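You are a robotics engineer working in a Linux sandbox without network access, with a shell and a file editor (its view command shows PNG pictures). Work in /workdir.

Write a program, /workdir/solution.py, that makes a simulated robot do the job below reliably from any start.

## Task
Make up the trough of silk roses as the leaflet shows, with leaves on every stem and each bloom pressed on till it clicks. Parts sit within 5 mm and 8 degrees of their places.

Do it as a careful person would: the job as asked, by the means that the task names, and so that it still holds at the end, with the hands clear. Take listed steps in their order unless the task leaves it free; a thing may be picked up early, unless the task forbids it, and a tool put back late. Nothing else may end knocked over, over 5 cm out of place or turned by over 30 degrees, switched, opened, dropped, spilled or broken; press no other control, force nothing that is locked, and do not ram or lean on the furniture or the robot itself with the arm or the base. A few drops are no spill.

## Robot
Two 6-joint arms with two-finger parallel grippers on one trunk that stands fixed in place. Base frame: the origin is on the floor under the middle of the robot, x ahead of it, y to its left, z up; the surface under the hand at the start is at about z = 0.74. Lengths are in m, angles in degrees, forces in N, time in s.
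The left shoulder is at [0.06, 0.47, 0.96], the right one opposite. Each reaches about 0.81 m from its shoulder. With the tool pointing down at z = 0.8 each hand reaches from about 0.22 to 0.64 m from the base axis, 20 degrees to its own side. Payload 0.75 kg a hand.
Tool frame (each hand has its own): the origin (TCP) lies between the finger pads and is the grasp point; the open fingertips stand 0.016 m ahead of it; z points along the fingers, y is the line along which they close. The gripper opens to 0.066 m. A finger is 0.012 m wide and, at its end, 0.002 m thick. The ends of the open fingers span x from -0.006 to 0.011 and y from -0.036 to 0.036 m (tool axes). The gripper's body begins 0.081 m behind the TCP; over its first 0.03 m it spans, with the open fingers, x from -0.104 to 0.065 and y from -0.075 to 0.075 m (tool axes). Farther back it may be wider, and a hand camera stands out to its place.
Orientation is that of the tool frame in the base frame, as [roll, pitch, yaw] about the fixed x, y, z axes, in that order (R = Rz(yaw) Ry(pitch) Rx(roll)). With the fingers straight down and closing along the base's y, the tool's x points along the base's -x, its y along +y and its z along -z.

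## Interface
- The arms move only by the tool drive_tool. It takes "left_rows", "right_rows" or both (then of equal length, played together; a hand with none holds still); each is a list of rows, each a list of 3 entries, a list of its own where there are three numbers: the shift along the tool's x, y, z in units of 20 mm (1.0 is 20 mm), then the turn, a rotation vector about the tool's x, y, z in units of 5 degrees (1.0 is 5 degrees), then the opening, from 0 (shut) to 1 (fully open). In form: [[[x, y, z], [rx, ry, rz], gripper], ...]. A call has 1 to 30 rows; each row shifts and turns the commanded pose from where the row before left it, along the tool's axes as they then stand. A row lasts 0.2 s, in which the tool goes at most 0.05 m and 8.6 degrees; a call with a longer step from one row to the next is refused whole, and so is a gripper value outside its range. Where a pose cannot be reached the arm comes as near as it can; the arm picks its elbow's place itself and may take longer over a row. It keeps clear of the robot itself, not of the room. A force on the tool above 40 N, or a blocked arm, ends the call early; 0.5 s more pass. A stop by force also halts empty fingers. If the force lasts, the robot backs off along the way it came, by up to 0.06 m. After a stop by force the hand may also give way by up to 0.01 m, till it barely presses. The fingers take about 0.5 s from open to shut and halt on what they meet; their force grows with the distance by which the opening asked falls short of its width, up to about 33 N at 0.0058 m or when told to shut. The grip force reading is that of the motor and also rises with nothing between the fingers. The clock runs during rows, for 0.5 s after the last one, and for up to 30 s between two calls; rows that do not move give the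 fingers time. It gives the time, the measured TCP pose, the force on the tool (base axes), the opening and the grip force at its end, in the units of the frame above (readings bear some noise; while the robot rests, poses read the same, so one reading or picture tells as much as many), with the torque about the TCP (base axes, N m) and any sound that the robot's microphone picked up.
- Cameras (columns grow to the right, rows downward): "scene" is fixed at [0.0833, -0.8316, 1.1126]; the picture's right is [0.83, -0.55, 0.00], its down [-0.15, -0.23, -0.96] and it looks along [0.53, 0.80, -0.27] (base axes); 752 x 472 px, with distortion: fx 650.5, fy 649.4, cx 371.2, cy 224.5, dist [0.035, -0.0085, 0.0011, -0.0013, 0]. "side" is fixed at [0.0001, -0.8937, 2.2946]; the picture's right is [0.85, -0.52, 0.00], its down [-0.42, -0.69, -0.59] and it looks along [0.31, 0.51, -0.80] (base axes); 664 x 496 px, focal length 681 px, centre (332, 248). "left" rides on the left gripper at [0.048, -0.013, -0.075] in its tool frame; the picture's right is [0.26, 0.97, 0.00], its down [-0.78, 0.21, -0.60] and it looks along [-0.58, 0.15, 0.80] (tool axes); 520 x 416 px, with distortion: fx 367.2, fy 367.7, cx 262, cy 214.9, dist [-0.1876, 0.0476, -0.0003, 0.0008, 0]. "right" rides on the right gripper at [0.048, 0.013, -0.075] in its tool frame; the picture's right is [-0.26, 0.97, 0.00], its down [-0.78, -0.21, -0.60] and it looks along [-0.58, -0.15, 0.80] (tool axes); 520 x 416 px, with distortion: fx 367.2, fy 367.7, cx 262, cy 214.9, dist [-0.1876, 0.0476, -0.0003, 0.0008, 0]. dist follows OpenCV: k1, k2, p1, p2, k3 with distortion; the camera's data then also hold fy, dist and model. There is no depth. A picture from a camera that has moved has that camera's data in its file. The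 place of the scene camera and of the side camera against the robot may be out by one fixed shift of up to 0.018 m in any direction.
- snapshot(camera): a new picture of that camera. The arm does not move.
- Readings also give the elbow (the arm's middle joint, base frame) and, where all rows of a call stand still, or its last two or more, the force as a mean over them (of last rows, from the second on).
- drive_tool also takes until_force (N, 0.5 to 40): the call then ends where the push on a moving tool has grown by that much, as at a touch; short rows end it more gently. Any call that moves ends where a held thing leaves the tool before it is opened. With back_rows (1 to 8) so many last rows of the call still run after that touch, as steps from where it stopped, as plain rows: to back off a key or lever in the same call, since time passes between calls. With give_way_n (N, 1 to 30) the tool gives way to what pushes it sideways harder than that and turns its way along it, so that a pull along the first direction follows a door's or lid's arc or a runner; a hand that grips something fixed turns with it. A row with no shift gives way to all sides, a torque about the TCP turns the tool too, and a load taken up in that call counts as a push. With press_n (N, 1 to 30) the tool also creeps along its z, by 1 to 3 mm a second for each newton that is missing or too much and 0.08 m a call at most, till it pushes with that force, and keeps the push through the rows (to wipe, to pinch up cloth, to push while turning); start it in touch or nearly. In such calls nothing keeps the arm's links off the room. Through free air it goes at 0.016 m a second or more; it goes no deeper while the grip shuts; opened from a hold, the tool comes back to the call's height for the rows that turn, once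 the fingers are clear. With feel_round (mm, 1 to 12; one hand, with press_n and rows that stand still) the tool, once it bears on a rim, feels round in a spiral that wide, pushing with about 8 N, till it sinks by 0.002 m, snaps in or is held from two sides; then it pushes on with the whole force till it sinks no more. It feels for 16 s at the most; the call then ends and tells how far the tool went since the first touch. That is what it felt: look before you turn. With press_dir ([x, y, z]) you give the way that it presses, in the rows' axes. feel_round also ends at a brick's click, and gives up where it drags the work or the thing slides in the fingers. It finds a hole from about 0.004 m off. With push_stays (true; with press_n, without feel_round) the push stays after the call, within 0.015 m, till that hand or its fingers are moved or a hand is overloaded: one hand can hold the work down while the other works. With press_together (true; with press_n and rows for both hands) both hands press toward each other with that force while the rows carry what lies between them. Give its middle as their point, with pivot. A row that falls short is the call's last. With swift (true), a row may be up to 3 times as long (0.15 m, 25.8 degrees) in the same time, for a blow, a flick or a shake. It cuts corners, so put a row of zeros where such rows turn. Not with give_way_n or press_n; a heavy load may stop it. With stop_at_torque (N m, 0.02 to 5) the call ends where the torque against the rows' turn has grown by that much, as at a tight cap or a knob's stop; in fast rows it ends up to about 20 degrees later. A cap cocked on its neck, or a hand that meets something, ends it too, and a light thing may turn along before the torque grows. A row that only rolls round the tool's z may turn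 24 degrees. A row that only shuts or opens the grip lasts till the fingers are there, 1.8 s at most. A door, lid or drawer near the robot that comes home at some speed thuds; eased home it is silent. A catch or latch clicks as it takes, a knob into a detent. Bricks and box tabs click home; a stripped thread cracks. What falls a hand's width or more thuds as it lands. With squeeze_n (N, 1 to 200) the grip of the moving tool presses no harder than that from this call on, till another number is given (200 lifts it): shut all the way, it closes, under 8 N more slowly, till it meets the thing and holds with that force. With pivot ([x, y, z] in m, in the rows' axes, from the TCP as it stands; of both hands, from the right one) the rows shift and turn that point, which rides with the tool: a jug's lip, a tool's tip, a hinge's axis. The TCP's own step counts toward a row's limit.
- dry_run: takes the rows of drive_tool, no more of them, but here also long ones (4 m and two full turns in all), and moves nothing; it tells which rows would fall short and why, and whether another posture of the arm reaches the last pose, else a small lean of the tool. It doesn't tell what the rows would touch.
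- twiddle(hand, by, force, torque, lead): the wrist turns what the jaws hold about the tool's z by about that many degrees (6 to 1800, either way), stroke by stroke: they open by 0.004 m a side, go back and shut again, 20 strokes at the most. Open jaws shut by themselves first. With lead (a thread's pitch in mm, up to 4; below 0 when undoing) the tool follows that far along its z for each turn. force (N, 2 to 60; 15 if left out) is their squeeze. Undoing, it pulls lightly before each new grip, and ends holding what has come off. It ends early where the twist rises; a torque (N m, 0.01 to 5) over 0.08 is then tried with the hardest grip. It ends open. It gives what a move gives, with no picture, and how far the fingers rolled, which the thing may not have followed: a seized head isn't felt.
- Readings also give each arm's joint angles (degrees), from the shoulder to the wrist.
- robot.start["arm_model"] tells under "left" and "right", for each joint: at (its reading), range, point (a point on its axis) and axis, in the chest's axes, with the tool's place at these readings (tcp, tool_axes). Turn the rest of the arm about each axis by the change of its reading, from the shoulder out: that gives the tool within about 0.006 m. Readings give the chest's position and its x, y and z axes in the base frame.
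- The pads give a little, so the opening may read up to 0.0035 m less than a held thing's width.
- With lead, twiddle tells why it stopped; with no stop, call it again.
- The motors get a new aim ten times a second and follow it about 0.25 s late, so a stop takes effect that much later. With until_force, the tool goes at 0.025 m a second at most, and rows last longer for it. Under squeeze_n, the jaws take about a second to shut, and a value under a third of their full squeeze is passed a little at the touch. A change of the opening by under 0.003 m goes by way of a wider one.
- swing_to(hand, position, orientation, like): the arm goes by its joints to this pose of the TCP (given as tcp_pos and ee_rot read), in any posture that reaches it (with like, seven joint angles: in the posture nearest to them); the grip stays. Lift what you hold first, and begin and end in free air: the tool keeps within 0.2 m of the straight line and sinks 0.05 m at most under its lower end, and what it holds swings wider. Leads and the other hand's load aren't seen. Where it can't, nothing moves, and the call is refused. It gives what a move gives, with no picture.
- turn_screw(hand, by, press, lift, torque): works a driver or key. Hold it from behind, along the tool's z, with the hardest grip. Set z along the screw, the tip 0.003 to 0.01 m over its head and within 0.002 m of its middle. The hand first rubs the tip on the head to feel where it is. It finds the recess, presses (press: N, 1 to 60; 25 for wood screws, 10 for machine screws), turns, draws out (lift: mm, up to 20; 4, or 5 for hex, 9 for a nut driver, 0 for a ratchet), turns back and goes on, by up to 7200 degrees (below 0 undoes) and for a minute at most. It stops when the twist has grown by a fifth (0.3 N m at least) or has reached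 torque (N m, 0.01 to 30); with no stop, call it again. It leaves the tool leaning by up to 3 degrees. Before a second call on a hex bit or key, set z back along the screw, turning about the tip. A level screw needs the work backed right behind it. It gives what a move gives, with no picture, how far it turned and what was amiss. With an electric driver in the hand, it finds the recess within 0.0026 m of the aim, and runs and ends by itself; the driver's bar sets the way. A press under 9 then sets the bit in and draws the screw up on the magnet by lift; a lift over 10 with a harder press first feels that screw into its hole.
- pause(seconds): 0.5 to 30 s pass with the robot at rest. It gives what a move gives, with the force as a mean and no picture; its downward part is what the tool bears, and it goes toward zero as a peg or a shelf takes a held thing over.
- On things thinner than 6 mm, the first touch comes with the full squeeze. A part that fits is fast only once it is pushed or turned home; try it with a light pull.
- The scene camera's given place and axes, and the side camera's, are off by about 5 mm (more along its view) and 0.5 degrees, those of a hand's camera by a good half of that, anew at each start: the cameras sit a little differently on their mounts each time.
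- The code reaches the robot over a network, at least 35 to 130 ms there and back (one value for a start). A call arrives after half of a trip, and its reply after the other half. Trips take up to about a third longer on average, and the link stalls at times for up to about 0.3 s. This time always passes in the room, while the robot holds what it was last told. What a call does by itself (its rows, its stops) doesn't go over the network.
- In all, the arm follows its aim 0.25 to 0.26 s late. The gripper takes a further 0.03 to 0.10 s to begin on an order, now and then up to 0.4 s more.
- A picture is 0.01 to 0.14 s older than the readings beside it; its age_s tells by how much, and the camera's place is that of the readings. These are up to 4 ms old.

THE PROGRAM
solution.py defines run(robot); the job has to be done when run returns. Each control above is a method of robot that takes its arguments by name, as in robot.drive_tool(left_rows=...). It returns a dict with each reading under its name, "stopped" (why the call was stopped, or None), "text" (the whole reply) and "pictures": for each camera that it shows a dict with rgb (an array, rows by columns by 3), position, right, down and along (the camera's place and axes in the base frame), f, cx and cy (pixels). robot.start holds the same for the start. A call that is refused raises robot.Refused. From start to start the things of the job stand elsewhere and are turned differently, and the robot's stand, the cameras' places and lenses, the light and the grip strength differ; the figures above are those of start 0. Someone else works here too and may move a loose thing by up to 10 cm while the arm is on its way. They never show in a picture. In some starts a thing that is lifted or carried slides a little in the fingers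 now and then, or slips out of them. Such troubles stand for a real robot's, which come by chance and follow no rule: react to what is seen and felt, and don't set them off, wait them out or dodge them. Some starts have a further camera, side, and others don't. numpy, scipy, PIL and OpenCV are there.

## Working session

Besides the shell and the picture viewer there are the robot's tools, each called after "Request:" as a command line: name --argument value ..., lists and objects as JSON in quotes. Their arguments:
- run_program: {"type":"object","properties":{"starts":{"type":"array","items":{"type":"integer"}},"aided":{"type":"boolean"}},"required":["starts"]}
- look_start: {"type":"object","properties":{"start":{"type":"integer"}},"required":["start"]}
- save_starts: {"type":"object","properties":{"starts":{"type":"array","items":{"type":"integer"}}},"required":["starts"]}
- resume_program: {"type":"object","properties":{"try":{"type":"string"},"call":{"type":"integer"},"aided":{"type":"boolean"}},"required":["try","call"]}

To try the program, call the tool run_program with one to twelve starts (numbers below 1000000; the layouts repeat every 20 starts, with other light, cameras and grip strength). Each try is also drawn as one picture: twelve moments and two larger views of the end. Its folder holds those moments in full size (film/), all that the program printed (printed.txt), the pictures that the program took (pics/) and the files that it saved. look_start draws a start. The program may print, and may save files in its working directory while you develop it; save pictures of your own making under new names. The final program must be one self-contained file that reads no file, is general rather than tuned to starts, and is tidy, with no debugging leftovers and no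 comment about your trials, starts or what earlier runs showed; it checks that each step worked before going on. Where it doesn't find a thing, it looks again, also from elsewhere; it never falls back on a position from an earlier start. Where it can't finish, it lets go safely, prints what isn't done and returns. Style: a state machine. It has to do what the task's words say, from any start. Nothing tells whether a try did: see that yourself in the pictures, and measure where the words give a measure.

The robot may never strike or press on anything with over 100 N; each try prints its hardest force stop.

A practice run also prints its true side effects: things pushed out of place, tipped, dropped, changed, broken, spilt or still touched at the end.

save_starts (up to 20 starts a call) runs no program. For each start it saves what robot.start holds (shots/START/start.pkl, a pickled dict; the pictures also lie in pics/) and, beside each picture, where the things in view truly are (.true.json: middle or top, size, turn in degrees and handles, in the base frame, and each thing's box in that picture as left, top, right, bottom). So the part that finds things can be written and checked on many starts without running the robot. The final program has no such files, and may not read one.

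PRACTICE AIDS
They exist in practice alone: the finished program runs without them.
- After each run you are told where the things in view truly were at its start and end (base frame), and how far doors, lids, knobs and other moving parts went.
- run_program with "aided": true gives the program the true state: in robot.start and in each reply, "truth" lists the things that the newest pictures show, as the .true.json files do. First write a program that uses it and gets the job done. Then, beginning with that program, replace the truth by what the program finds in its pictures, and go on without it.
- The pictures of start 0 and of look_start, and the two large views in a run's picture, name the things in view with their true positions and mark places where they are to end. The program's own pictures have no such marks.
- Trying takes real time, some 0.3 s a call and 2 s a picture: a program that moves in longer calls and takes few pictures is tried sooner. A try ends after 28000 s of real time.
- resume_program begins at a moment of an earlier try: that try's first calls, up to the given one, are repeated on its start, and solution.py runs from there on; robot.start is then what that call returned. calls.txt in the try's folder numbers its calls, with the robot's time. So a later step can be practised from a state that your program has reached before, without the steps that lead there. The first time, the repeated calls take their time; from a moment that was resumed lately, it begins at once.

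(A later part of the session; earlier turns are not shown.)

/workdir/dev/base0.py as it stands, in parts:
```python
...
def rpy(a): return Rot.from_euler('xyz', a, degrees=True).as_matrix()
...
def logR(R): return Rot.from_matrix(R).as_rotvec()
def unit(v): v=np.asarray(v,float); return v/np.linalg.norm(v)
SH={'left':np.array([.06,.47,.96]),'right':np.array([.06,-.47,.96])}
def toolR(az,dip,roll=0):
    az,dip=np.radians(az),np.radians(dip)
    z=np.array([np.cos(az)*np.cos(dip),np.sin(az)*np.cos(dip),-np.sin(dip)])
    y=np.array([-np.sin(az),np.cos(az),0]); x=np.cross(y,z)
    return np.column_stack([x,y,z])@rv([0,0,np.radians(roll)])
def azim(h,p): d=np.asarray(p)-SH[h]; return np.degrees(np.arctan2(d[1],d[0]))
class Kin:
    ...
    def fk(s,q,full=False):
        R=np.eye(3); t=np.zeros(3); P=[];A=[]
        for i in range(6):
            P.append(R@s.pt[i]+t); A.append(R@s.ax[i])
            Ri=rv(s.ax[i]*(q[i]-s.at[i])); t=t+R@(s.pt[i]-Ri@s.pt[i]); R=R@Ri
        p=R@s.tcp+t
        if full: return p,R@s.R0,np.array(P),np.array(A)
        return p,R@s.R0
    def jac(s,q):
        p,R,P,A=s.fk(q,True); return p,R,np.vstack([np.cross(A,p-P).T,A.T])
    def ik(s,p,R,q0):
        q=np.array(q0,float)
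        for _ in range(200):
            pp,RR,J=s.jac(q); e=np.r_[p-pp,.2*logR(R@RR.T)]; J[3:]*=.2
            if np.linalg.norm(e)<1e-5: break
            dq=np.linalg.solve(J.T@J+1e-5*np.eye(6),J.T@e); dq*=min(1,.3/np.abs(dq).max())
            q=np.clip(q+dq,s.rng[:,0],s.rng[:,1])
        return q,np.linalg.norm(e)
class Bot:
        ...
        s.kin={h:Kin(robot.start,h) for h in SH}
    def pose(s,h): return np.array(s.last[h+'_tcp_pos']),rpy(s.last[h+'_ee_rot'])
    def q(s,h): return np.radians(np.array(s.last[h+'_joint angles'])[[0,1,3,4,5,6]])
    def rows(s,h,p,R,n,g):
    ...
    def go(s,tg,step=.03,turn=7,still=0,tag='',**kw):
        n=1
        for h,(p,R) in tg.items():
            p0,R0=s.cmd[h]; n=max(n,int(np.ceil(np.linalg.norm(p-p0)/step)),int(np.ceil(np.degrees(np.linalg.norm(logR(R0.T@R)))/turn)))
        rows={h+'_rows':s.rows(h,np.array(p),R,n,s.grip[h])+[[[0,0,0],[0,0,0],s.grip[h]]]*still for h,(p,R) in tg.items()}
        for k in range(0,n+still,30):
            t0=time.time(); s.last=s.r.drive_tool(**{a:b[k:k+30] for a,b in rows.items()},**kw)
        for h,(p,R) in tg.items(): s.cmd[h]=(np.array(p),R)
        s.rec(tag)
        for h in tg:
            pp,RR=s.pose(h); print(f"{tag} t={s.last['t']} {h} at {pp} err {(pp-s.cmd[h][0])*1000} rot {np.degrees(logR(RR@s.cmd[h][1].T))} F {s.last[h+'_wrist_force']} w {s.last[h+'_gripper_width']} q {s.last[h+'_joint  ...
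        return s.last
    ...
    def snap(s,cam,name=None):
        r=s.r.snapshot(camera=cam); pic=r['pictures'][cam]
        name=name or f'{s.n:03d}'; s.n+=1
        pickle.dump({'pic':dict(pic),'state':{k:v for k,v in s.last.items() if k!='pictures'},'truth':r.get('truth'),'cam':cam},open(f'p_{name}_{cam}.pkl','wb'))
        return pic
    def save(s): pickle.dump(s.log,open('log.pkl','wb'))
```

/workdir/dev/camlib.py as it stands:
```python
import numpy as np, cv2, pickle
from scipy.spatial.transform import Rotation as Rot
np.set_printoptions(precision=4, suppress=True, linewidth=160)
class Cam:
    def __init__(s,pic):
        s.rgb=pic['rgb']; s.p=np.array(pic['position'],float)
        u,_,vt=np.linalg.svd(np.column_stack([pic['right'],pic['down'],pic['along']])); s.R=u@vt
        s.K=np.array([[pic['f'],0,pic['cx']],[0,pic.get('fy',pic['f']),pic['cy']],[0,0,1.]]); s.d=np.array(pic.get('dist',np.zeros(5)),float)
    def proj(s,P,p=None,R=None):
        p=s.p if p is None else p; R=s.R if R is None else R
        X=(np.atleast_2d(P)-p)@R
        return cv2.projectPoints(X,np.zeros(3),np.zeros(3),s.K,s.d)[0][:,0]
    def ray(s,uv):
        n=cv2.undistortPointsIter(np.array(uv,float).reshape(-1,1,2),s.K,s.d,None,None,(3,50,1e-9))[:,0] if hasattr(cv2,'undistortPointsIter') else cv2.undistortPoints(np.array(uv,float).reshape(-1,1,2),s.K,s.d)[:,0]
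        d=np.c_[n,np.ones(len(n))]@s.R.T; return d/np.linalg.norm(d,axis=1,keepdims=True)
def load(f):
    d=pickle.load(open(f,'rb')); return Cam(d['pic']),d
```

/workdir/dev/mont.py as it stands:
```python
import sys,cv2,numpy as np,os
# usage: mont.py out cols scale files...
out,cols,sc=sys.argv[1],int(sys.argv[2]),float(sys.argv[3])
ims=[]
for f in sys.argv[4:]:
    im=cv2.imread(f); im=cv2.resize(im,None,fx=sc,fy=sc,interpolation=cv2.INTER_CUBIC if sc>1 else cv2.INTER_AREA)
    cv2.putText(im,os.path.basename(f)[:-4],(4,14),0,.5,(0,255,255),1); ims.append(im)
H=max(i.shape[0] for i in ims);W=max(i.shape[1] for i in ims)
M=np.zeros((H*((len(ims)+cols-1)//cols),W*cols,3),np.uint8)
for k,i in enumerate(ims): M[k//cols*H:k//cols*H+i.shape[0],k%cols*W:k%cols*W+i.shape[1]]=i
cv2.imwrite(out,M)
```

Request:
run_program --starts '[0,1]'

```text
start 0: the program ran to its end; ended at 190 s after 433 calls; force stops 0; side effects: none; picture: runs/003_start0/film.png
truly, at the start (base frame, m): stoneware trough middle [0.58, 0.01, 0.778], turned -90.0 degrees; green stem holder middle [0.46, 0.01, 0.776], turned -90.0 degrees; short stem middle [0.55, 0.343, 0.822], turned -90.0 degrees; leaf whorl middle [0.47, 0.405, 0.758], turned -90.0 degrees; medium stem middle [0.552, 0.416, 0.838], turned -90.0 degrees; leaf whorl middle [0.47, 0.33, 0.758], turned -73.0 degrees; long stem middle [0.618, 0.415, 0.853], turned -90.0 degrees; leaf whorl middle [0.47, 0.255, 0.758], turned -56.0 degrees; long stem middle [0.621, 0.271, 0.852], turned -90.0 degrees; leaf whorl middle [0.44, -0.235, 0.758], turned -39.0 degrees; medium stem middle [0.622, 0.344, 0.838], turned -90.0 degrees; leaf whorl middle [0.44, -0.31, 0.758], turned -22.0 degrees; short stem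 middle [0.55, 0.271, 0.822], turned -90.0 degrees; leaf whorl middle [0.44, -0.385, 0.758], turned -5.0 degrees; cream rose bloom middle [0.621, -0.235, 0.782], turned -90.0 degrees; red rose bloom middle [0.536, -0.388, 0.782], turned -40.0 degrees
truly, at the end (base frame, m): stoneware trough middle [0.58, 0.01, 0.778], turned -90.0 degrees; green stem holder middle [0.46, 0.01, 0.776], turned -90.0 degrees; short stem middle [0.55, 0.343, 0.822], turned -90.0 degrees; leaf whorl middle [0.47, 0.405, 0.758], turned -90.0 degrees; medium stem middle [0.552, 0.416, 0.838], turned -90.0 degrees; leaf whorl middle [0.47, 0.33, 0.758], turned -73.0 degrees; long stem middle [0.618, 0.415, 0.853], turned -90.0 degrees; leaf whorl middle [0.47, 0.255, 0.758], turned -56.0 degrees; long stem middle [0.621, 0.271, 0.852], turned -90.0 degrees; leaf whorl middle [0.44, -0.235, 0.758], turned -39.0 degrees; medium stem middle [0.622, 0.344, 0.838], turned -90.0 degrees; leaf whorl middle [0.44, -0.31, 0.758], turned -22.0 degrees; short stem middle [0.55, 0.271, 0.822], turned -90.0 degrees; leaf whorl middle [0.44, -0.385, 0.758], turned -5.0 degrees; cream rose bloom middle [0.621, -0.235, 0.782], turned -90.0 degrees; red rose bloom middle [0.536, -0.388, 0.782], turned -40.0 degrees
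xxxxxxxxxxxxxxxxxxxxxxxxxxxxxxxxxxxxxxxxxxxxxxxxxxxxxxxxxxxxxxxxxxxxxxxxxxxxxxxxxxxxxxxxxxxxxxxxxxxxxxxxxxxxxxxxxxxxxxxxxxxxxxxxxxxxxxxxxxxxxxxxxxxxxxxxxxxxxxxxxxxxxxxxxxxxxxxxxxxxxxxxxxxxxxxxxxxxxxxxxxxxxxxxxxxxxxxxxxxxxxxxxxxxxxxxxxxxxxxxxxxxxxxxxxxxxxxxxxxxxxxxxxxxxxxxxxxxxxxxxxxxxxxxxxxxxxxxxxxxxxxxxxxxxxxxxxxxxxxxxxxxxxxxxxxxxxxxxxxxxxxxxxxxxxxxxxxxxxxxxxxxxxxxxxxxxxxxxxxxxxxxxxxxxxxxxxxxxxxxxxxxxxxxxxxxxxxxxxxxxxxxxxxxxxxxxxxxxxxxxxxxxxxxxxxxxxxxxxxxxxxxxxxxxxxxxxxxxxxxxxxxxxxxxxxxxxxxxxxxxxxxxxxxxxxxxxxxxxxxxxxxxxxxxxxxxxxxxxxxxxxxxxxxxxxxxxxxxxxxxxxxxxxxxxxxxxxxxxxxxxxxxxxxxxxxxxxxxxxxxxxxxxxxxxxxxxxxxxxxxxxxxxxxxxxxxxxxxxxxxxxxxxxxxxxxxxxxxxxxxxxxxxxxxxxxxxxxxxxxxxxxxxxxxxxxxxxxxxxxxxxxxxxxxxxxxxxxxxxxxxxxxxxxxxxxxxxxxxxxxxxxxxxxxxxxxxxxxxxxxxxxxxxxxxxxxxxxxxxxxxxxxxxxxxxxxxxxxxxxxxxxxxxxxxxxxxxxxxxxxxxxxxxxxxxxxxxxxxxxxxxxxxxxxxxxxxxxxxxxxxxxxxxxxxxxxxxxxxxxxxxxxxxxxxxxxxxxxxxxxxxxxxxxxxxxxxxxxxxxxxxxxxxxxxxxxxxxxxxxxxxxxxxxxxxxxxxxxxxxxxxxxxxxxxxxxxxxxxxxxxxxxxxxxxxxxxxxxxxxxxxxxxxxxxxxxxxxxxxxxxxxxxxxxxxxxxxxxxxxxxxxxxxxxxxxxxxxxxxxxxxxxxxxxxxxxxxxxxxxxxxxxxxxxxxxxxxxxxxxxxxxxxxxxxxxxxxxxxxxxxxxxxxxxxxxxxxxxxxxxxxxxxxxxxxxxxxxxxxxxxxxxxxxxxxxxxxxxxxxxxxxxxxxxxxxxxxxxxxxxxxxxxxxxxxxxxxxxxxxxxxxxxxxxxxxxxxxxxxxxxxxxxxxxxxxxxxxxxxxxxxxxxxxxxxxxxxxxxxxxxxxxxxxxxxxxxxxxxxxxxxxxxxxxxxxxxxxxxxxxxxxxxxxxxxxxxxxxxxxxxxxxxxxxxxxxxxxxxxxxxxxxxxxxxxxxxxxxxxxxxxxxxxxxxxxxxxxxxxxxxxxxxxxxxxxxxxxxxxxxxxxxxxxxxxxxxxxxxxxxxxxxxxxxxxxxxxxxxxxxxxxxxxxxxxxxxxxxxxxxxxxxxxxxxxxxxxxxxxxxxxxxxxxxxxxxxxxxxxxxxxxxxxxxxxxxxxxxxxxxxxxxxxxxxxxxxxxxxxxxxxxxxxxxxxxxxxxxxxxxxxxxxxxxxxxxxxxxxxxxxxxxxxxxxxxxxxxxxxxxxxxxxxxxxxxxxxxxxxxxxxxxxxxxxxxxxxxxxxxxxxxxxxxxxxxxxxxxxxxxxxxxxxxxxxxxxxxxxxxxxxxxxxxxxxxxxxxxxxxxxxxxxxxxxxxxxxxxxxxxxxxxxxxxxxxxxxxxxxxxxxxxxxxxxxxxxxxxxxxxxxxxxxxxxxxxxxxxxxxxxxxxxxxxxxxxxxxxxxxxxxxxxxxxxxxxxxxxxxxxxxxxxxxxxxxxxxxxxxxxxxxxxxxxxxxxxxxxxxxxxxxxxxxxxxxxxxxxxxxxxxxxxxxxxxxxxxxxxxxxxxxxxxxxxxxxxxxxxxxxxxxxxxxxxxxxxxxxxxxxxxxxxxxxxxxxxxxxxxxxxxxxxxxxxxxxxxxxxxxxxxxxxxxxxxxxxxxxxxxxxxxxxxxxxxxxxxxxxxxxxxxxxxxxxxxxxxxxxxxxxxxxxxxxxxxxxxxxxxxxxxxxxxxxxxxxxxxxxxxxxxxxxxxxxxxxxxxxxxxxxxxxxxxxxxxxxxxxxxxxxxxxxxxxxxxxxxxxxxxxxxxxxxxxxxxxxxxxxxxxxxxxxxxxxxxxxxxxxxxxxxxxxxxxxxxxxxxxxxxxxxxxxxxxxxxxxxxxxxxxxxxxxxxxxxxxxxxxxxxxxxxxxxxxxxxxxxxxxxxxxxxxxxxxxxxxxxxxxxxxxxxxxxxxxxxxxxxxxxxxxxxxxxxxxxxxxxxxxxxxxxxxxxxxxxxxxxxxxxxxxxxxxxxxxxxxxxxxxxxxxxxxxxxxxxxxxxxxxxx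xxxxxxxxxxxxxxxxxxxxxxxxxxxxxxxxxxxxxxxxxxxxxxxxxxxxxxxxxxxxxxxxxxxxxxxxxxxxxxxxxxxxxxxxxxxxxxxxxxx

start 1: the program ran to its end; ended at 164 s after 433 calls; force stops 0; side effects: none; picture: runs/003_start1/film.png
truly, at the start (base frame, m): stoneware trough middle [0.58, 0.01, 0.778], turned -90.0 degrees; green stem holder middle [0.46, 0.01, 0.776], turned -90.0 degrees; short stem middle [0.55, 0.343, 0.822], turned -90.0 degrees; leaf whorl middle [0.47, 0.405, 0.758], turned -90.0 degrees; medium stem middle [0.552, 0.416, 0.838], turned -90.0 degrees; leaf whorl middle [0.47, 0.33, 0.758], turned -73.0 degrees; long stem middle [0.618, 0.415, 0.853], turned -90.0 degrees; leaf whorl middle [0.47, 0.255, 0.758], turned -56.0 degrees; long stem middle [0.621, 0.271, 0.852], turned -90.0 degrees; leaf whorl middle [0.44, -0.235, 0.758], turned -39.0 degrees; medium stem middle [0.622, 0.344, 0.838], turned -90.0 degrees; leaf whorl middle [0.44, -0.31, 0.758], turned -22.0 degrees; short stem middle [0.55, 0.271, 0.822], turned -90.0 degrees; leaf whorl middle [0.44, -0.385, 0.758], turned -5.0 degrees; cream rose bloom middle [0.621, -0.235, 0.782], turned -90.0 degrees; red rose bloom middle [0.536, -0.388, 0.782], turned -40.0 degrees
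truly, at the end (base frame, m): stoneware trough middle [0.58, 0.01, 0.778], turned -90.0 degrees; green stem holder middle [0.46, 0.01, 0.776], turned -90.0 degrees; short stem middle [0.55, 0.343, 0.822], turned -90.0 degrees; leaf whorl middle [0.47, 0.405, 0.758], turned -90.0 degrees; medium stem middle [0.552, 0.416, 0.838], turned -90.0 degrees; leaf whorl middle [0.47, 0.33, 0.758], turned -73.0 degrees; long stem middle [0.618, 0.415, 0.853], turned -90.0 degrees; leaf whorl middle [0.47, 0.255, 0.758], turned -56.0 degrees; long stem middle [0.621, 0.271, 0.852], turned -90.0 degrees; leaf whorl middle [0.44, -0.235, 0.758], turned -39.0 degrees; medium stem middle [0.622, 0.344, 0.838], turned -90.0 degrees; leaf whorl middle [0.44, -0.31, 0.758], turned -22.0 degrees; short stem middle [0.55, 0.271, 0.822], turned -90.0 degrees; leaf whorl middle [0.44, -0.385, 0.758], turned -5.0 degrees; cream rose bloom middle [0.621, -0.235, 0.782], turned -90.0 degrees; red rose bloom middle [0.536, -0.388, 0.782], turned -40.0 degrees
xxxxxxxxxxxxxxxxxxxxxxxxxxxxxxxxxxxxxxxxxxxxxxxxxxxxxxxxxxxxxxxxxxxxxxxxxxxxxxxxxxxxxxxxxxxxxxxxxxxxxxxxxxxxxxxxxxxxxxxxxxxxxxxxxxxxxxxxxxxxxxxxxxxxxxxxxxxxxxxxxxxxxxxxxxxxxxxxxxxxxxxxxxxxxxxxxxxxxxxxxxxxxxxxxxxxxxxxxxxxxxxxxxxxxxxxxxxxxxxxxxxxxxxxxxxxxxxxxxxxxxxxxxxxxxxxxxxxxxxxxxxxxxxxxxxxxxxxxxxxxxxxxxxxxxxxxxxxxxxxxxxxxxxxxxxxxxxxxxxxxxxxxxxxxxxxxxxxxxxxxxxxxxxxxxxxxxxxxxxxxxxxxxxxxxxxxxxxxxxxxxxxxxxxxxxxxxxxxxxxxxxxxxxxxxxxxxxxxxxxxxxxxxxxxxxxxxxxxxxxxxxxxxxxxxxxxxxxxxxxxxxxxxxxxxxxxxxxxxxxxxxxxxxxxxxxxxxxxxxxxxxxxxxxxxxxxxxxxxxxxxxxxxxxxxxxxxxxxxxxxxxxxxxxxxxxxxxxxxxxxxxxxxxxxxxxxxxxxxxxxxxxxxxxxxxxxxxxxxxxxxxxxxxxxxxxxxxxxxxxxxxxxxxxxxxxxxxxxxxxxxxxxxxxxxxxxxxxxxxxxxxxxxxxxxxxxxxxxxxxxxxxxxxxxxxxxxxxxxxxxxxxxxxxxxxxxxxxxxxxxxxxxxxxxxxxxxxxxxxxxxxxxxxxxxxxxxxxxxxxxxxxxxxxxxxxxxxxxxxxxxxxxxxxxxxxxxxxxxxxxxxxxxxxxxxxxxxxxxxxxxxxxxxxxxxxxxxxxxxxxxxxxxxxxxxxxxxxxxxxxxxxxxxxxxxxxxxxxxxxxxxxxxxxxxxxxxxxxxxxxxxxxxxxxxxxxxxxxxxxxxxxxxxxxxxxxxxxxxxxxxxxxxxxxxxxxxxxxxxxxxxxxxxxxxxxxxxxxxxxxxxxxxxxxxxxxxxxxxxxxxxxxxxxxxxxxxxxxxxxxxxxxxxxxxxxxxxxxxxxxxxxxxxxxxxxxxxxxxxxxxxxxxxxxxxxxxxxxxxxxxxxxxxxxxxxxxxxxxxxxxxxxxxxxxxxxxxxxxxxxxxxxxxxxxxxxxxxxxxxxxxxxxxxxxxxxxxxxxxxxxxxxxxxxxxxxxxxxxxxxxxxxxxxxxxxxxxxxxxxxxxxxxxxxxxxxxxxxxxxxxxxxxxxxxxxxxxxxxxxxxxxxxxxxxxxxxxxxxxxxxxxxxxxxxxxxxxxxxxxxxxxxxxxxxxxxxxxxxxxxxxxxxxxxxxxxxxxxxxxxxxxx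xxxxxxxxxxxxxxxxxxxxxxxxxxxxxxxxxxxxxxxxxxxxxxxxxxxxxxxxxxxxxxxxxxxxxxxxxxxxxxxxxxxxxxxxxxxxxxxxxxxxxxxxxxxxxxxxxxxxxxxxxxxxxxxxxxxxxxxxxxxxxxxxxxxxxxxxxxxxxxxxxxxxxxxxxxxxxxxxxxxxxxxxxxxxxxxxxxxxxxxxxxxxxxxxxxxxxxxxxxxxxxxxxxxxxxxxxxxxxxxxxxxxxxxxxxxxxxxxxxxxxxxxxxxxxxxxxxxxxxxxxxxxxxxxxxxxxxxxxxxxxxxxxxxxxxxxxxxxxxxxxxxxxxxxxxxxxxxxxxxxxxxxxxxxxxxxxxxxxxxxxxxxxxxxxxxxxxxxxxxxxxxxxxxxxxxxxxxxxxxxxxxxxxxxxxxxxxxxxxxxxxxxxxxxxxxxxxxxxxxxxxxxxxxxxxxxxxxxxxxxxxxxxxxxxxxxxxxxxxxxxxxxxxxxxxxxxxxxxxxxxxxxxxxxxxxxxxxxxxxxxxxxxxxxxxxxxxxxxxxxxxxxxxxxxxxxxxxxxxxxxxxxxxxxxxxxxxxxxxxxxxxxxxxxxxxxxxxxxxxxxxxxxxxxxxxxxxxxxxxxxxxxxxxxxxxxxxxxxxxxxxxxxxxxxxxxxxxxxxxxxxxxxxxxxxxxxxxxxxxxxxxxxxxxxxxxxxxxxxxxxxxxxxxxxxxxxxxxxxxxxxxxxxxxxxxxxxxxxxxxxxxxxxxxxxxxxxxxxxxxxxxxxxxxxxxxxxxxxxxxxxxxxxxxxxxxxxxxxxxxxxxxxxxxxxxxxxxxxxxxxxxxxxxxxxxxxxxxxxxxxxxxxxxxxxxxxxxxxxxxxxxxxxxxxxxxxxxxxxxxxxxxxxxxxxxxxxxxxxxxxxxxxxxxxxxxxxxxxxxxxxxxxxxxxxxxxxxxxxxxxxxxxxxxxxxxxxxxxxxxxxxxxxxxxxxxxxxxxxxxxxxxxxxxxxxxxxxxxxxxxxxxxxxxxxxxxxxxxxxxxxxxxxxxxxxxxxxxxxxxxxxxxxxxxxxxxxxxxxxxxxxxxxxxxxxxxxxxxxxxxxxxxxxxxxxxxxxxxxxxxxxxxxxxxxxxxxxxxxxxxxxxxxxxxxxxxxxxxxxxxxxxxxxxxxxxxx
```

```bash
df -h /workdir; du -sh /workdir/runs/*
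```

```text
Filesystem      Size  Used Avail Use% Mounted on
/dev/vda        252G  2.0G   80G   3% /
21M	/workdir/runs/002_start0
276M	/workdir/runs/003_start0
256M	/workdir/runs/003_start1
```

```bash
cd /workdir; for s in 0 1; do stat -c '%y %n' runs/003_start$s/{p_0_00_left.pkl,p_5_23_left.pkl,film.png}; done; python3 -c "import matplotlib; print(matplotlib.__version__)"; cat > dev/a2.py <<'EOF'
import sys; sys.path.insert(0,'dev')
from camlib import *
from base0 import Kin,rpy
def plot(series,W=380,H=250,title=''):
    im=np.full((H,W,3),255,np.uint8); A=np.vstack([s for s,_ in series]); lo,hi=A.min(0),A.max(0)
    f=lambda P:((P-lo)/(hi-lo+1e-9)*[W-20,-(H-30)]+[10,H-10]).astype(int)
    for s,c in series:
        P=f(s); cv2.polylines(im,[P],False,c,1)
        for p in P: cv2.circle(im,tuple(p),2,c,-1)
    cv2.putText(im,title+f' x{hi[0]-lo[0]:.2f} y{hi[1]-lo[1]:.2f}',(4,14),0,.45,(0,0,0),1); return im
for st in (0,1):
  start=pickle.load(open(f'shots/{st}/start.pkl','rb')); log=pickle.load(open(f'runs/003_start{st}/log.pkl','rb'))
  rows=[]
  for h in('left','right'):
    kin=Kin(start,h); ims=[]
    for j in range(6):
        ref=None; out=[]
        for k in range(24):
            c,d=load(f'runs/003_start{st}/p_{j}_{k:02d}_{h}.pkl'); s=d['state']
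            q=np.radians(np.array(s[h+'_joint angles'])[[0,1,3,4,5,6]]); q=kin.ik(np.array(s[h+'_tcp_pos']),rpy(s[h+'_ee_rot']),q)[0]
            qc=kin.ik(*log[1+j*24+k][2][h],q)[0]
            g=cv2.GaussianBlur(cv2.cvtColor(c.rgb,cv2.COLOR_RGB2GRAY),(0,0),1)
            if ref is None:
                m=cv2.erode((g>70).astype(np.uint8),np.ones((25,25)))
                if h=='right': m[:120]=0
                else: m[200:]=0
                pts=cv2.goodFeaturesToTrack(g,150,.02,6,mask=m); ref=g; c0=c; q0=q; qc0=qc; cur=pts.copy()
                r=c.ray(pts[:,0]); n,p0=(np.array([0,0,1.]),np.array([0,0,.79])) if h=='left' else (np.array([-.9,0,.43]),np.array([.69,0,.745]))
                X=c.p+r*(((p0-c.p)@n)/(r@n))[:,None]
                _,_,P,A=kin.fk(q,True)
            cur,ok,_=cv2.calcOpticalFlowPyrLK(ref,g,pts,cur.copy(),winSize=(21,21),maxLevel=3,flags=cv2.OPTFLOW_USE_INITIAL_FLOW)
            from scipy.optimize import least_squares
            def res(a):
                R=Rot.from_rotvec(A[j]*a[0]).as_matrix(); return (c0.proj(X,P[j]+R@(c0.p-P[j]),R@c0.R)-cur[:,0]).ravel()
            o=least_squares(res,[q[j]-q0[j]],loss='cauchy')
            out.append([qc[j]-qc0[j],q[j]-q0[j],o.x[0],np.median(np.abs(o.fun))])
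        out=np.array(out); o=np.degrees(out)
        ims.append(plot([(o[:,[0,1]],(255,0,0)),(o[:,[0,2]],(0,0,255))],260,220,f'{h[0]}{j}'))
        print(st,h,j,'cmd-read',np.round([(o[:,0]-o[:,1]).min(),(o[:,0]-o[:,1]).max()],2),'true-read',np.round([(o[:,2]-o[:,1]).min(),(o[:,2]-o[:,1]).max()],2),'res',out[:,3].max().round(2))
    rows.append(np.hstack(ims))
  cv2.imwrite(f'tmp/h{st}.png',np.vstack(rows))
cv2.imwrite('tmp/a.png',np.vstack([cv2.imread(f'tmp/h{s}.png') for s in (0,1)]))
EOF
python3 dev/a2.py
```

```text
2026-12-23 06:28:52.007229133 +0000 runs/003_start0/p_0_00_left.pkl
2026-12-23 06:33:37.963660213 +0000 runs/003_start0/p_5_23_left.pkl
1970-01-01 00:00:00.000000000 +0000 runs/003_start0/film.png
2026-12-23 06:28:52.295575268 +0000 runs/003_start1/p_0_00_left.pkl
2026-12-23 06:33:15.707089349 +0000 runs/003_start1/p_5_23_left.pkl
1970-01-01 00:00:00.000000000 +0000 runs/003_start1/film.png
0 left 0 cmd-read [-0.47  0.  ] true-read [-0.05  1.56] res 49.5
0 left 1 cmd-read [-2.35  0.19] true-read [-0.33  2.06] res 58.62
0 left 2 cmd-read [-0.89  0.1 ] true-read [-0.54  0.35] res 33.74
0 left 3 cmd-read [-0.26  0.6 ] true-read [-0.62  0.62] res 35.62
0 left 4 cmd-read [-0.61  0.5 ] true-read [-1.3   2.85] res 55.21
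0 left 5 cmd-read [-1.03  0.  ] true-read [-3.45  4.94] res 27.25
0 right 0 cmd-read [-0.45  0.2 ] true-read [-0.11  0.15] res 5.67
0 right 1 cmd-read [-2.33  0.27] true-read [-0.3   0.17] res 4.1
0 right 2 cmd-read [-0.73  0.15] true-read [-0.01  0.6 ] res 4.73
0 right 3 cmd-read [-1.09  1.17] true-read [-1.39  2.54] res 5.36
0 right 4 cmd-read [-1.11  0.39] true-read [0.   0.42] res 4.05
0 right 5 cmd-read [-2.34  0.28] true-read [-1.07  0.68] res 2.23
1 left 0 cmd-read [-0.31  0.08] true-read [-0.16  0.1 ] res 3.09
1 left 1 cmd-read [-2.16  0.26] true-read [-0.36  0.17] res 20.5
1 left 2 cmd-read [-0.76  0.36] true-read [-0.   0.4] res 3.42
1 left 3 cmd-read [-0.63  0.26] true-read [-0.43 -0.  ] res 16.35
1 left 4 cmd-read [-1.29  0.  ] true-read [-0.2   0.34] res 7.4
1 left 5 cmd-read [-1.11  0.03] true-read [-0.03  2.91] res 21.58
1 right 0 cmd-read [-0.25  0.23] true-read [-0.13  0.21] res 8.1
1 right 1 cmd-read [-2.39  0.09] true-read [-0.14  0.05] res 3.69
1 right 2 cmd-read [-0.82  0.22] true-read [-0.    1.62] res 11.7
1 right 3 cmd-read [-1.77  0.23] true-read [-0.97  2.56] res 4.57
1 right 4 cmd-read [-1.07  0.25] true-read [-0.02  0.19] res 12.71
1 right 5 cmd-read [-0.53  2.03] true-read [-0.22  1.28] res 1.96Traceback (most recent call last):
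  File "<string>", line 1, in <module>
    import matplotlib; print(matplotlib.__version__)
    ^^^^^^^^^^^^^^^^^
ModuleNotFoundError: No module named 'matplotlib'
```

View /workdir/tmp/a.png

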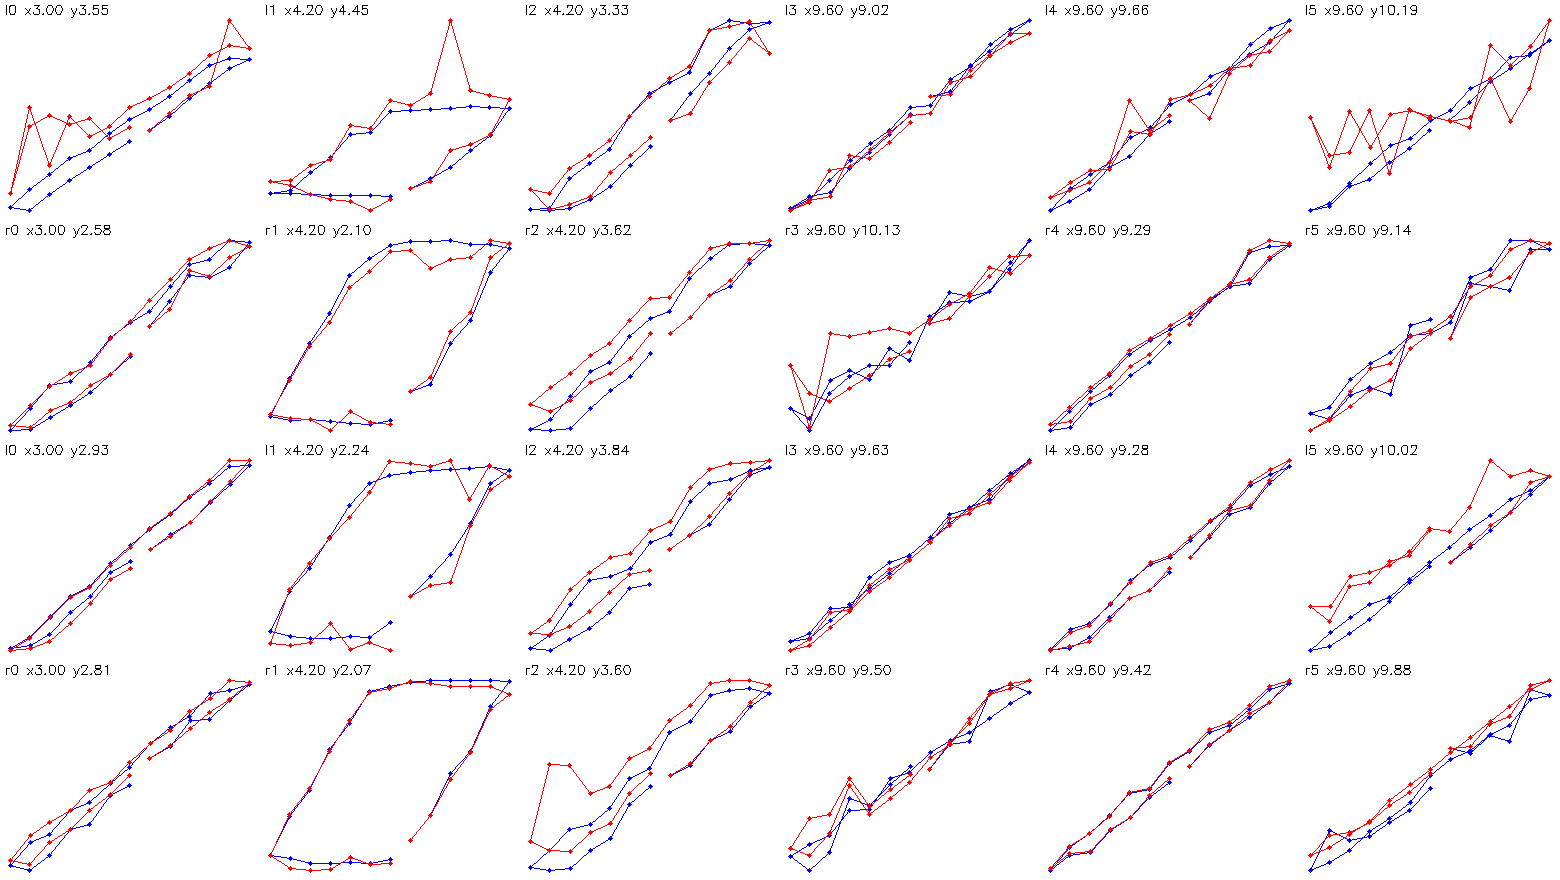

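```bash
cd /workdir; cat > dev/a3.py <<'EOF'
import sys; sys.path.insert(0,'dev')
from camlib import *
from base0 import Kin,rpy,rv,logR
from scipy.optimize import least_squares
def strip(series,title,W=1500,H=130):
    im=np.full((H,W,3),255,np.uint8); A=np.concatenate([s for s,_ in series]); lo,hi=A.min(),A.max()
    for s,c in series:
        P=np.c_[np.linspace(10,W-10,len(s)),H-8-(s-lo)/(hi-lo+1e-9)*(H-25)].astype(int); cv2.polylines(im,[P],False,c,1)
        for p in P: cv2.circle(im,tuple(p),2,c,-1)
    cv2.putText(im,title+f' {lo:.2f}..{hi:.2f}',(4,14),0,.45,(0,0,0),1); cv2.line(im,(0,H-1),(W,H-1),(0,0,0)); return im
sift=cv2.SIFT_create(1500,contrastThreshold=.02)
for st in (0,1):
    start=pickle.load(open(f'shots/{st}/start.pkl','rb')); h='right'; kin=Kin(start,h)
    F=[]; 
    for j in range(6):
        for k in range(24):
            c,d=load(f'runs/003_start{st}/p_{j}_{k:02d}_{h}.pkl'); s=d['state']
            q=np.radians(np.array(s[h+'_joint angles'])[[0,1,3,4,5,6]]); q=kin.ik(np.array(s[h+'_tcp_pos']),rpy(s[h+'_ee_rot']),q)[0]
            g=cv2.cvtColor(c.rgb,cv2.COLOR_RGB2GRAY); m=cv2.erode((cv2.GaussianBlur(g,(0,0),4)>80).astype(np.uint8),np.ones((15,15)))
            kp,de=sift.detectAndCompute(g,m); F.append((c,q,np.array([k.pt for k in kp]),de,s))
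    c0=F[0][0]; bf=cv2.BFMatcher(); M=[]
    for c,q,uv,de,s in F:
        mm=[a for a,b in bf.knnMatch(F[0][3],de,2) if a.distance<.7*b.distance]; i0=np.array([a.queryIdx for a in mm]); i1=np.array([a.trainIdx for a in mm])
        a=c0.ray(F[0][2][i0])@c0.R; b=c.ray(uv[i1])@c.R
        H,ok=cv2.findHomography(a[:,:2]/a[:,2:],b[:,:2]/b[:,2:],cv2.RANSAC,1/367); ok=ok[:,0]>0; M.append((i0[ok],uv[i1][ok]))
    r0=c0.ray(F[0][2])
    def solve(pl):
        n=np.array([-1,pl[0],pl[1]]); X=c0.p+r0*(((np.array([pl[2],-.25,.85])-c0.p)@n)/(r0@n))[:,None]; out=[];cost=[]
        for (c,q,uv,de,s),(i0,u) in zip(F,M):
            Rc=c.R.T; ok,r,t=cv2.solvePnP(X[i0],u,c.K,c.d,cv2.Rodrigues(Rc)[0],(-Rc@c.p).reshape(3,1),True); R=cv2.Rodrigues(r)[0].T; p=-R@t[:,0]
            cost.append(np.sqrt(np.mean((c.proj(X[i0],p,R)-u)**2)))
            tp,tR=np.array(s[h+'_tcp_pos']),rpy(s[h+'_ee_rot']); dR=R@c.R.T
            out.append(np.r_[p+dR@(tp-c.p)-tp,logR(dR)])
        return np.array(out),np.array(cost)
    o=least_squares(lambda pl:np.r_[solve(pl)[1],solve(pl)[0][:,:3].ravel()*30],[0,.5,.74],diff_step=1e-3,x_scale=[1,1,.1]); E,cost=solve(o.x); print(o.x,cost.mean(),np.mean([len(m[0]) for m in M]))
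    Q=np.degrees([f[1] for f in F]); 
    dq=np.degrees([np.linalg.solve(kin.jac(f[1])[2],e) for f,e in zip(F,E)])
    print('q',Q[0]); print('std pos mm',E[:,:3].std(0)*1e3,'rot',np.degrees(E[:,3:]).std(0),'dq',dq.std(0))
    ims=[strip([(dq[:,j],(0,0,255)),((Q[:,j]-Q[:,j].mean())/np.ptp(Q[:,j])*np.ptp(dq[:,j])+dq[:,j].mean(),(255,180,180))],f'dq{j}') for j in range(6)]+[strip([(E[:,j]*1e3,(0,128,0))],f'dp{j}',H=100) for j in range(3)]
    cv2.imwrite(f'tmp/h{st}.png',np.vstack(ims))
EOF
python3 dev/a3.py
```

```text
[-0.0235  0.6193  0.7818] 0.24161306489131304 259.03472222222223
q [ 30.4142  19.1898 104.423    1.4823  15.8335  -1.0165]
std pos mm [0.1853 0.2473 0.1831] rot [0.0222 0.0284 0.0366] dq [0.0442 0.04   0.0535 0.2374 0.0593 0.2729]
[-0.0034  0.576   0.7613] 0.21414053527451346 213.77083333333334
q [ 30.5911  19.018  104.231    1.3455  16.0891  -0.9608]
std pos mm [0.2096 0.4126 0.2575] rot [0.0613 0.055  0.0685] dq [0.0506 0.0392 0.0753 0.4    0.0819 0.4239]
```

View /workdir/tmp/h0.png

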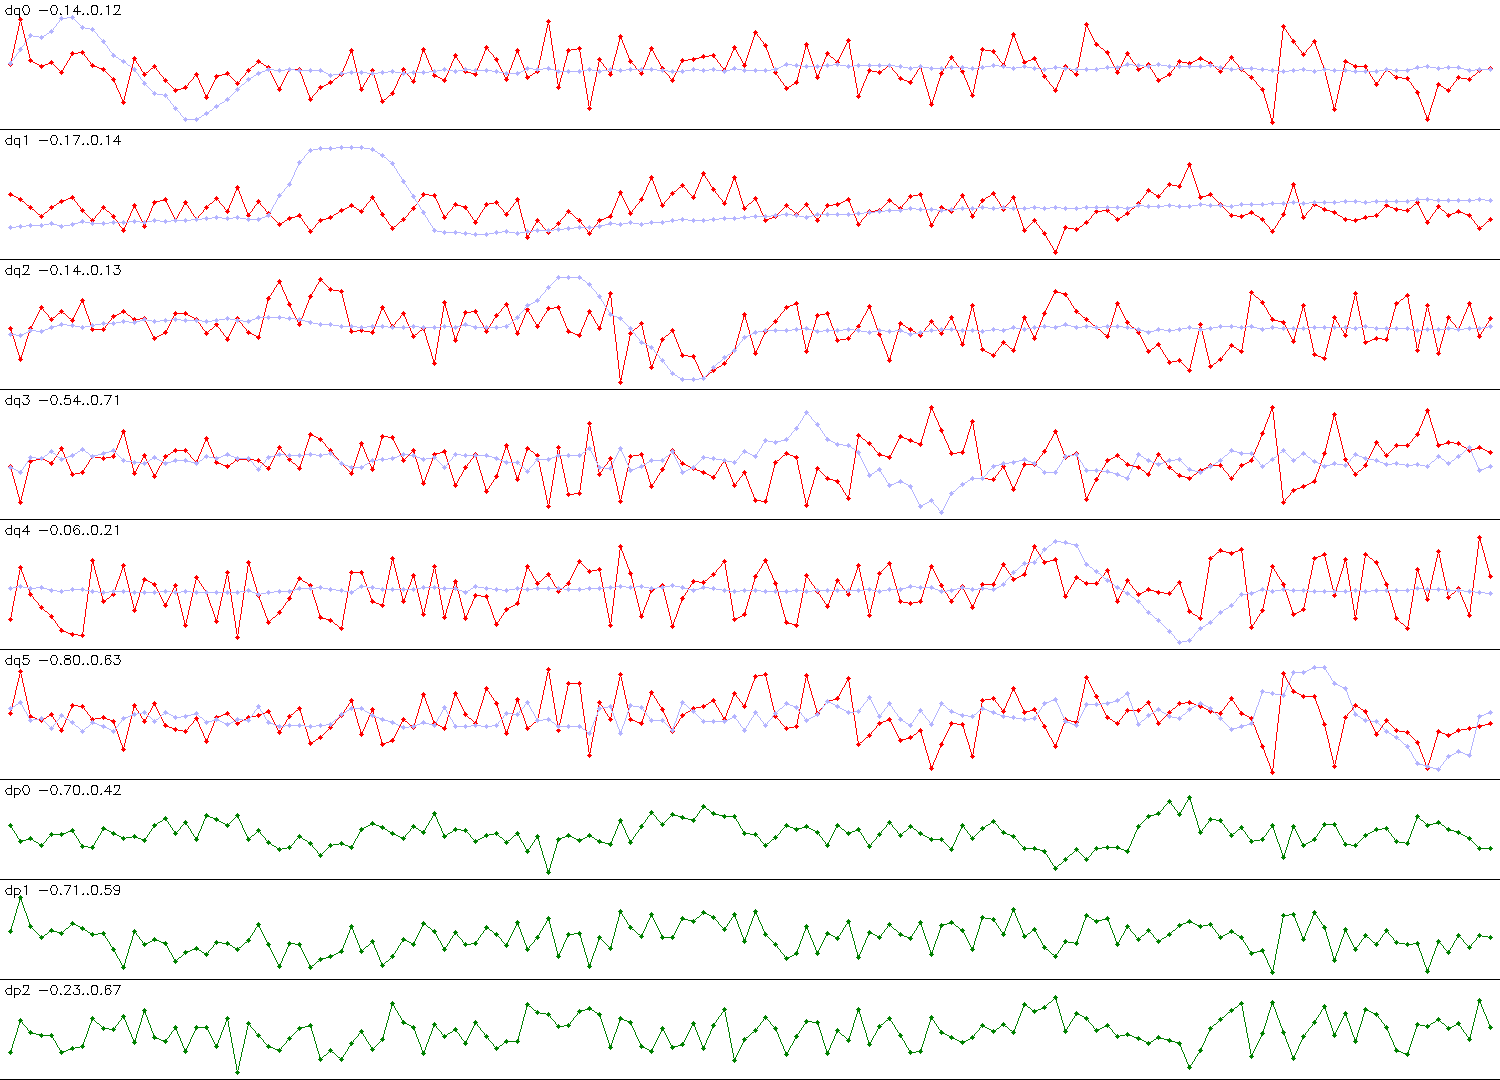

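```bash
cd /workdir; rm -rf runs/003_start*/pics; python3 dev/mont.py tmp/a.png 5 0.6 $(for i in 1 2 4 5 6 7 8 10 11 12 13 14 15 16 17; do echo shots/$i/pics/000_left.png; done) $(for i in 3 9 15 18 19; do echo shots/$i/pics/000_right.png; done); python3 - <<'EOF'
import pickle,numpy as np
for i in range(0,20,3):
    s=pickle.load(open(f'/workdir/shots/{i}/start.pkl','rb'))
    from scipy.spatial.transform import Rotation as Rot
    for h in('left','right'):
        p=s['pictures'][h]; R=Rot.from_euler('xyz',s[h+'_ee_rot'],degrees=True).as_matrix()
        print(i,h,p['f'],p['cx'],p['cy'],p['dist'],(R.T@(p['position']-s[h+'_tcp_pos'])).round(4),(R.T@p['along']).round(3),(R.T@p['right']).round(3))
EOF
```

```text
0 left 367.2 262.0 214.9 [-0.1876  0.0476 -0.0003  0.0008  0.    ] [ 0.0481 -0.0132 -0.0754] [-0.575  0.154  0.803] [ 0.256  0.967 -0.002]
0 right 367.2 262.0 214.9 [-0.1876  0.0476 -0.0003  0.0008  0.    ] [ 0.0488  0.0125 -0.0745] [-0.575 -0.152  0.804] [-0.257  0.966 -0.001]
3 left 367.2 262.0 214.9 [-0.1876  0.0476 -0.0003  0.0008  0.    ] [ 0.0476 -0.0126 -0.0757] [-0.578  0.152  0.802] [ 0.254  0.967 -0.   ]
3 right 367.2 262.0 214.9 [-0.1876  0.0476 -0.0003  0.0008  0.    ] [ 0.0476  0.0119 -0.0749] [-0.577 -0.152  0.803] [-0.256  0.967 -0.001]
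6 left 367.2 262.0 214.9 [-0.1876  0.0476 -0.0003  0.0008  0.    ] [ 0.048  -0.0128 -0.0753] [-0.577  0.153  0.803] [ 0.256  0.967 -0.001]
6 right 367.2 262.0 214.9 [-0.1876  0.0476 -0.0003  0.0008  0.    ] [ 0.0484  0.0125 -0.0746] [-0.576 -0.153  0.803] [-0.257  0.966 -0.001]
9 left 367.2 262.0 214.9 [-0.1876  0.0476 -0.0003  0.0008  0.    ] [ 0.0477 -0.0124 -0.0755] [-0.576  0.153  0.803] [ 0.257  0.967 -0.   ]
9 right 367.2 262.0 214.9 [-0.1876  0.0476 -0.0003  0.0008  0.    ] [ 0.0473  0.0128 -0.0748] [-0.577 -0.152  0.803] [-0.255  0.967 -0.001]
12 left 367.2 262.0 214.9 [-0.1876  0.0476 -0.0003  0.0008  0.    ] [ 0.0478 -0.0131 -0.0756] [-0.576  0.152  0.803] [0.256 0.967 0.   ]
12 right 367.2 262.0 214.9 [-0.1876  0.0476 -0.0003  0.0008  0.    ] [ 0.0483  0.0119 -0.0749] [-0.577 -0.152  0.803] [-0.256  0.967 -0.001]
15 left 367.2 262.0 214.9 [-0.1876  0.0476 -0.0003  0.0008  0.    ] [ 0.0484 -0.0126 -0.0753] [-0.576  0.152  0.803] [0.256 0.967 0.   ]
15 right 367.2 262.0 214.9 [-0.1876  0.0476 -0.0003  0.0008  0.    ] [ 0.0477  0.0129 -0.0749] [-0.576 -0.152  0.803] [-0.255  0.967  0.   ]
18 left 367.2 262.0 214.9 [-0.1876  0.0476 -0.0003  0.0008  0.    ] [ 0.048  -0.0131 -0.0754] [-0.577  0.153  0.803] [ 0.255  0.967 -0.001]
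18 right 367.2 262.0 214.9 [-0.1876  0.0476 -0.0003  0.0008  0.    ] [ 0.0485  0.0125 -0.075 ] [-0.577 -0.154  0.802] [-0.257  0.967  0.001]
```

View /workdir/tmp/a.png

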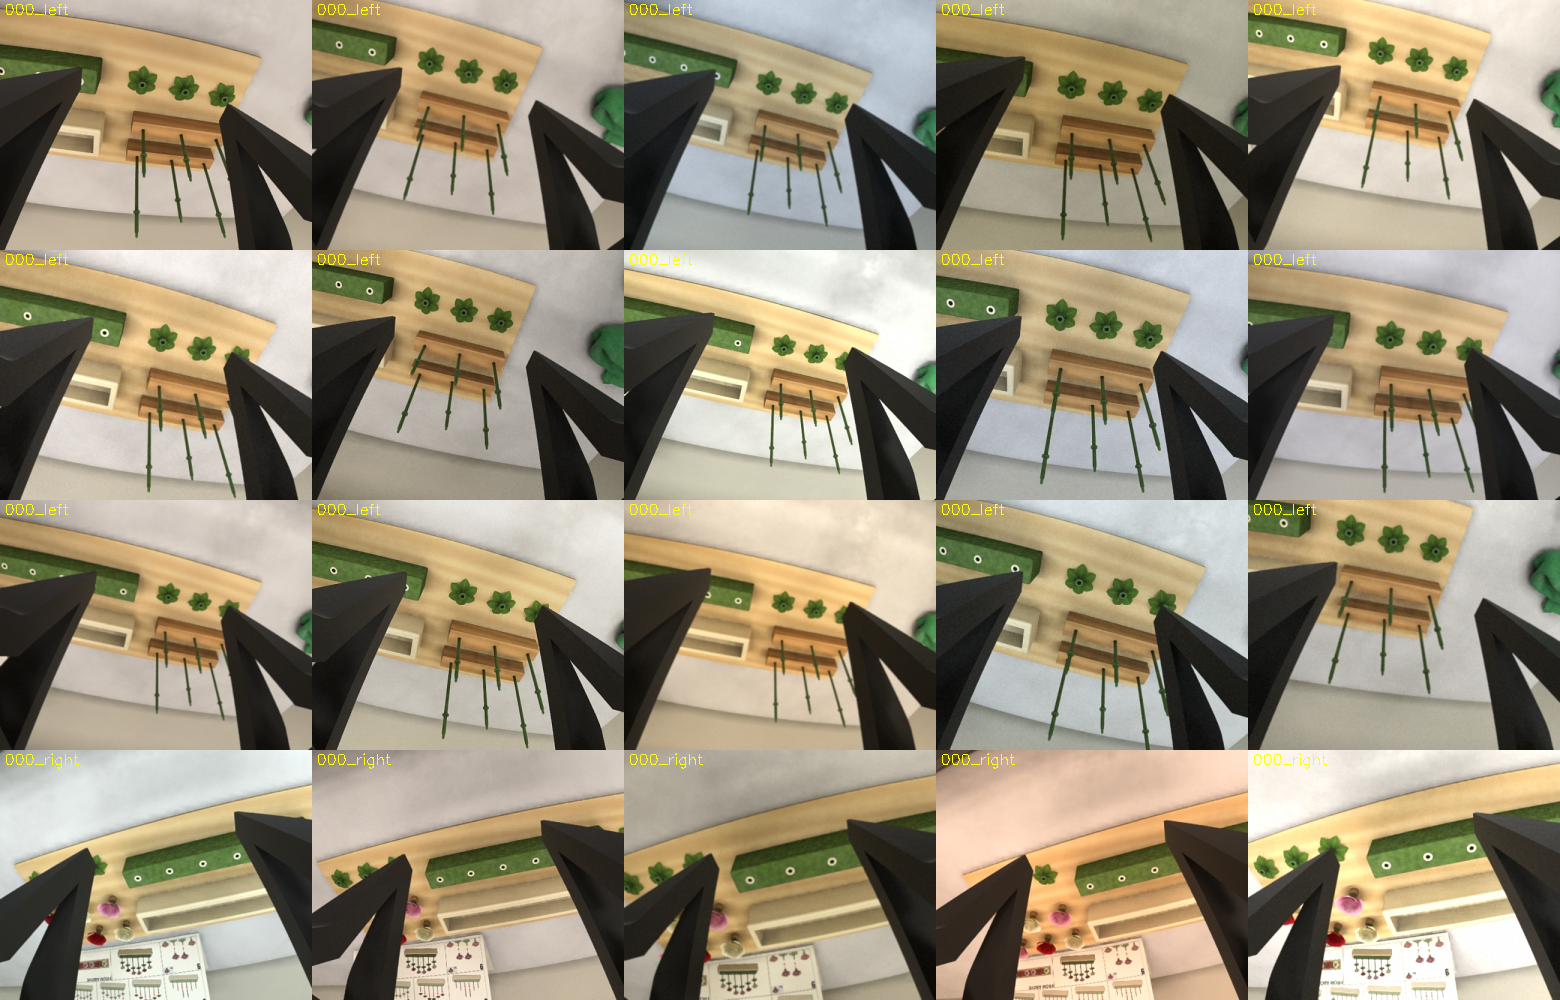

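```bash
cd /workdir; sed -i 's/print(f"{tag} t=/say(f"{tag} t=/' dev/base0.py; cat >> dev/base0.py <<'EOF'
_LOG=open('log.txt','w') if __name__!='base0' else None
def say(*a):
    print(*a,file=_LOG,flush=True)
EOF
cat > dev/e3.py <<'EOF'
def run(robot):
    b=Bot(robot); rng=np.random.default_rng(1)
    def sample(h):
        sg=1 if h=='left' else -1
        while True:
            p=np.array([rng.uniform(.28,.58),sg*rng.uniform(.13,.45),rng.uniform(.87,1.08)])
            if h=='left' and p[0]>.44 and p[2]<1.0 and p[1]>.17: continue
            R=toolR(azim(h,p)+rng.uniform(-25,25),rng.uniform(40,100),rng.uniform(-25,25))
            q,e=b.kin[h].ik(p,R,b.q(h))
            if e>1e-4 or q[2]<np.radians(35) or abs(q[3])>1.2 or q[4]<np.radians(12): continue
            c=p+R@[.048,-.013*sg,-.075]; a=R@unit([-.35,.1*sg,.93]); t=(.77-c[2])/a[2]; X=c+t*a
            if t>0 and .44<X[0]<.66 and abs(X[1])<.38: return p,R
    for k in range(45):
        tg={h:sample(h) for h in SH}
        if tg['left'][0][2]<1.0 or b.cmd['left'][0][2]<1.0:
            if max(tg['left'][0][0],b.cmd['left'][0][0])>.44:
                b.go({'left':(np.r_[b.cmd['left'][0][:2],1.02],b.cmd['left'][1])}); b.go({'left':(np.r_[tg['left'][0][:2],1.02],tg['left'][1])})
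        b.go(tg,still=2,tag='p')
        for h in SH: b.snap(h,f'{k:02d}')
    b.save()
EOF
cat dev/base0.py dev/e3.py > solution.py
```

```text
(no output)
```

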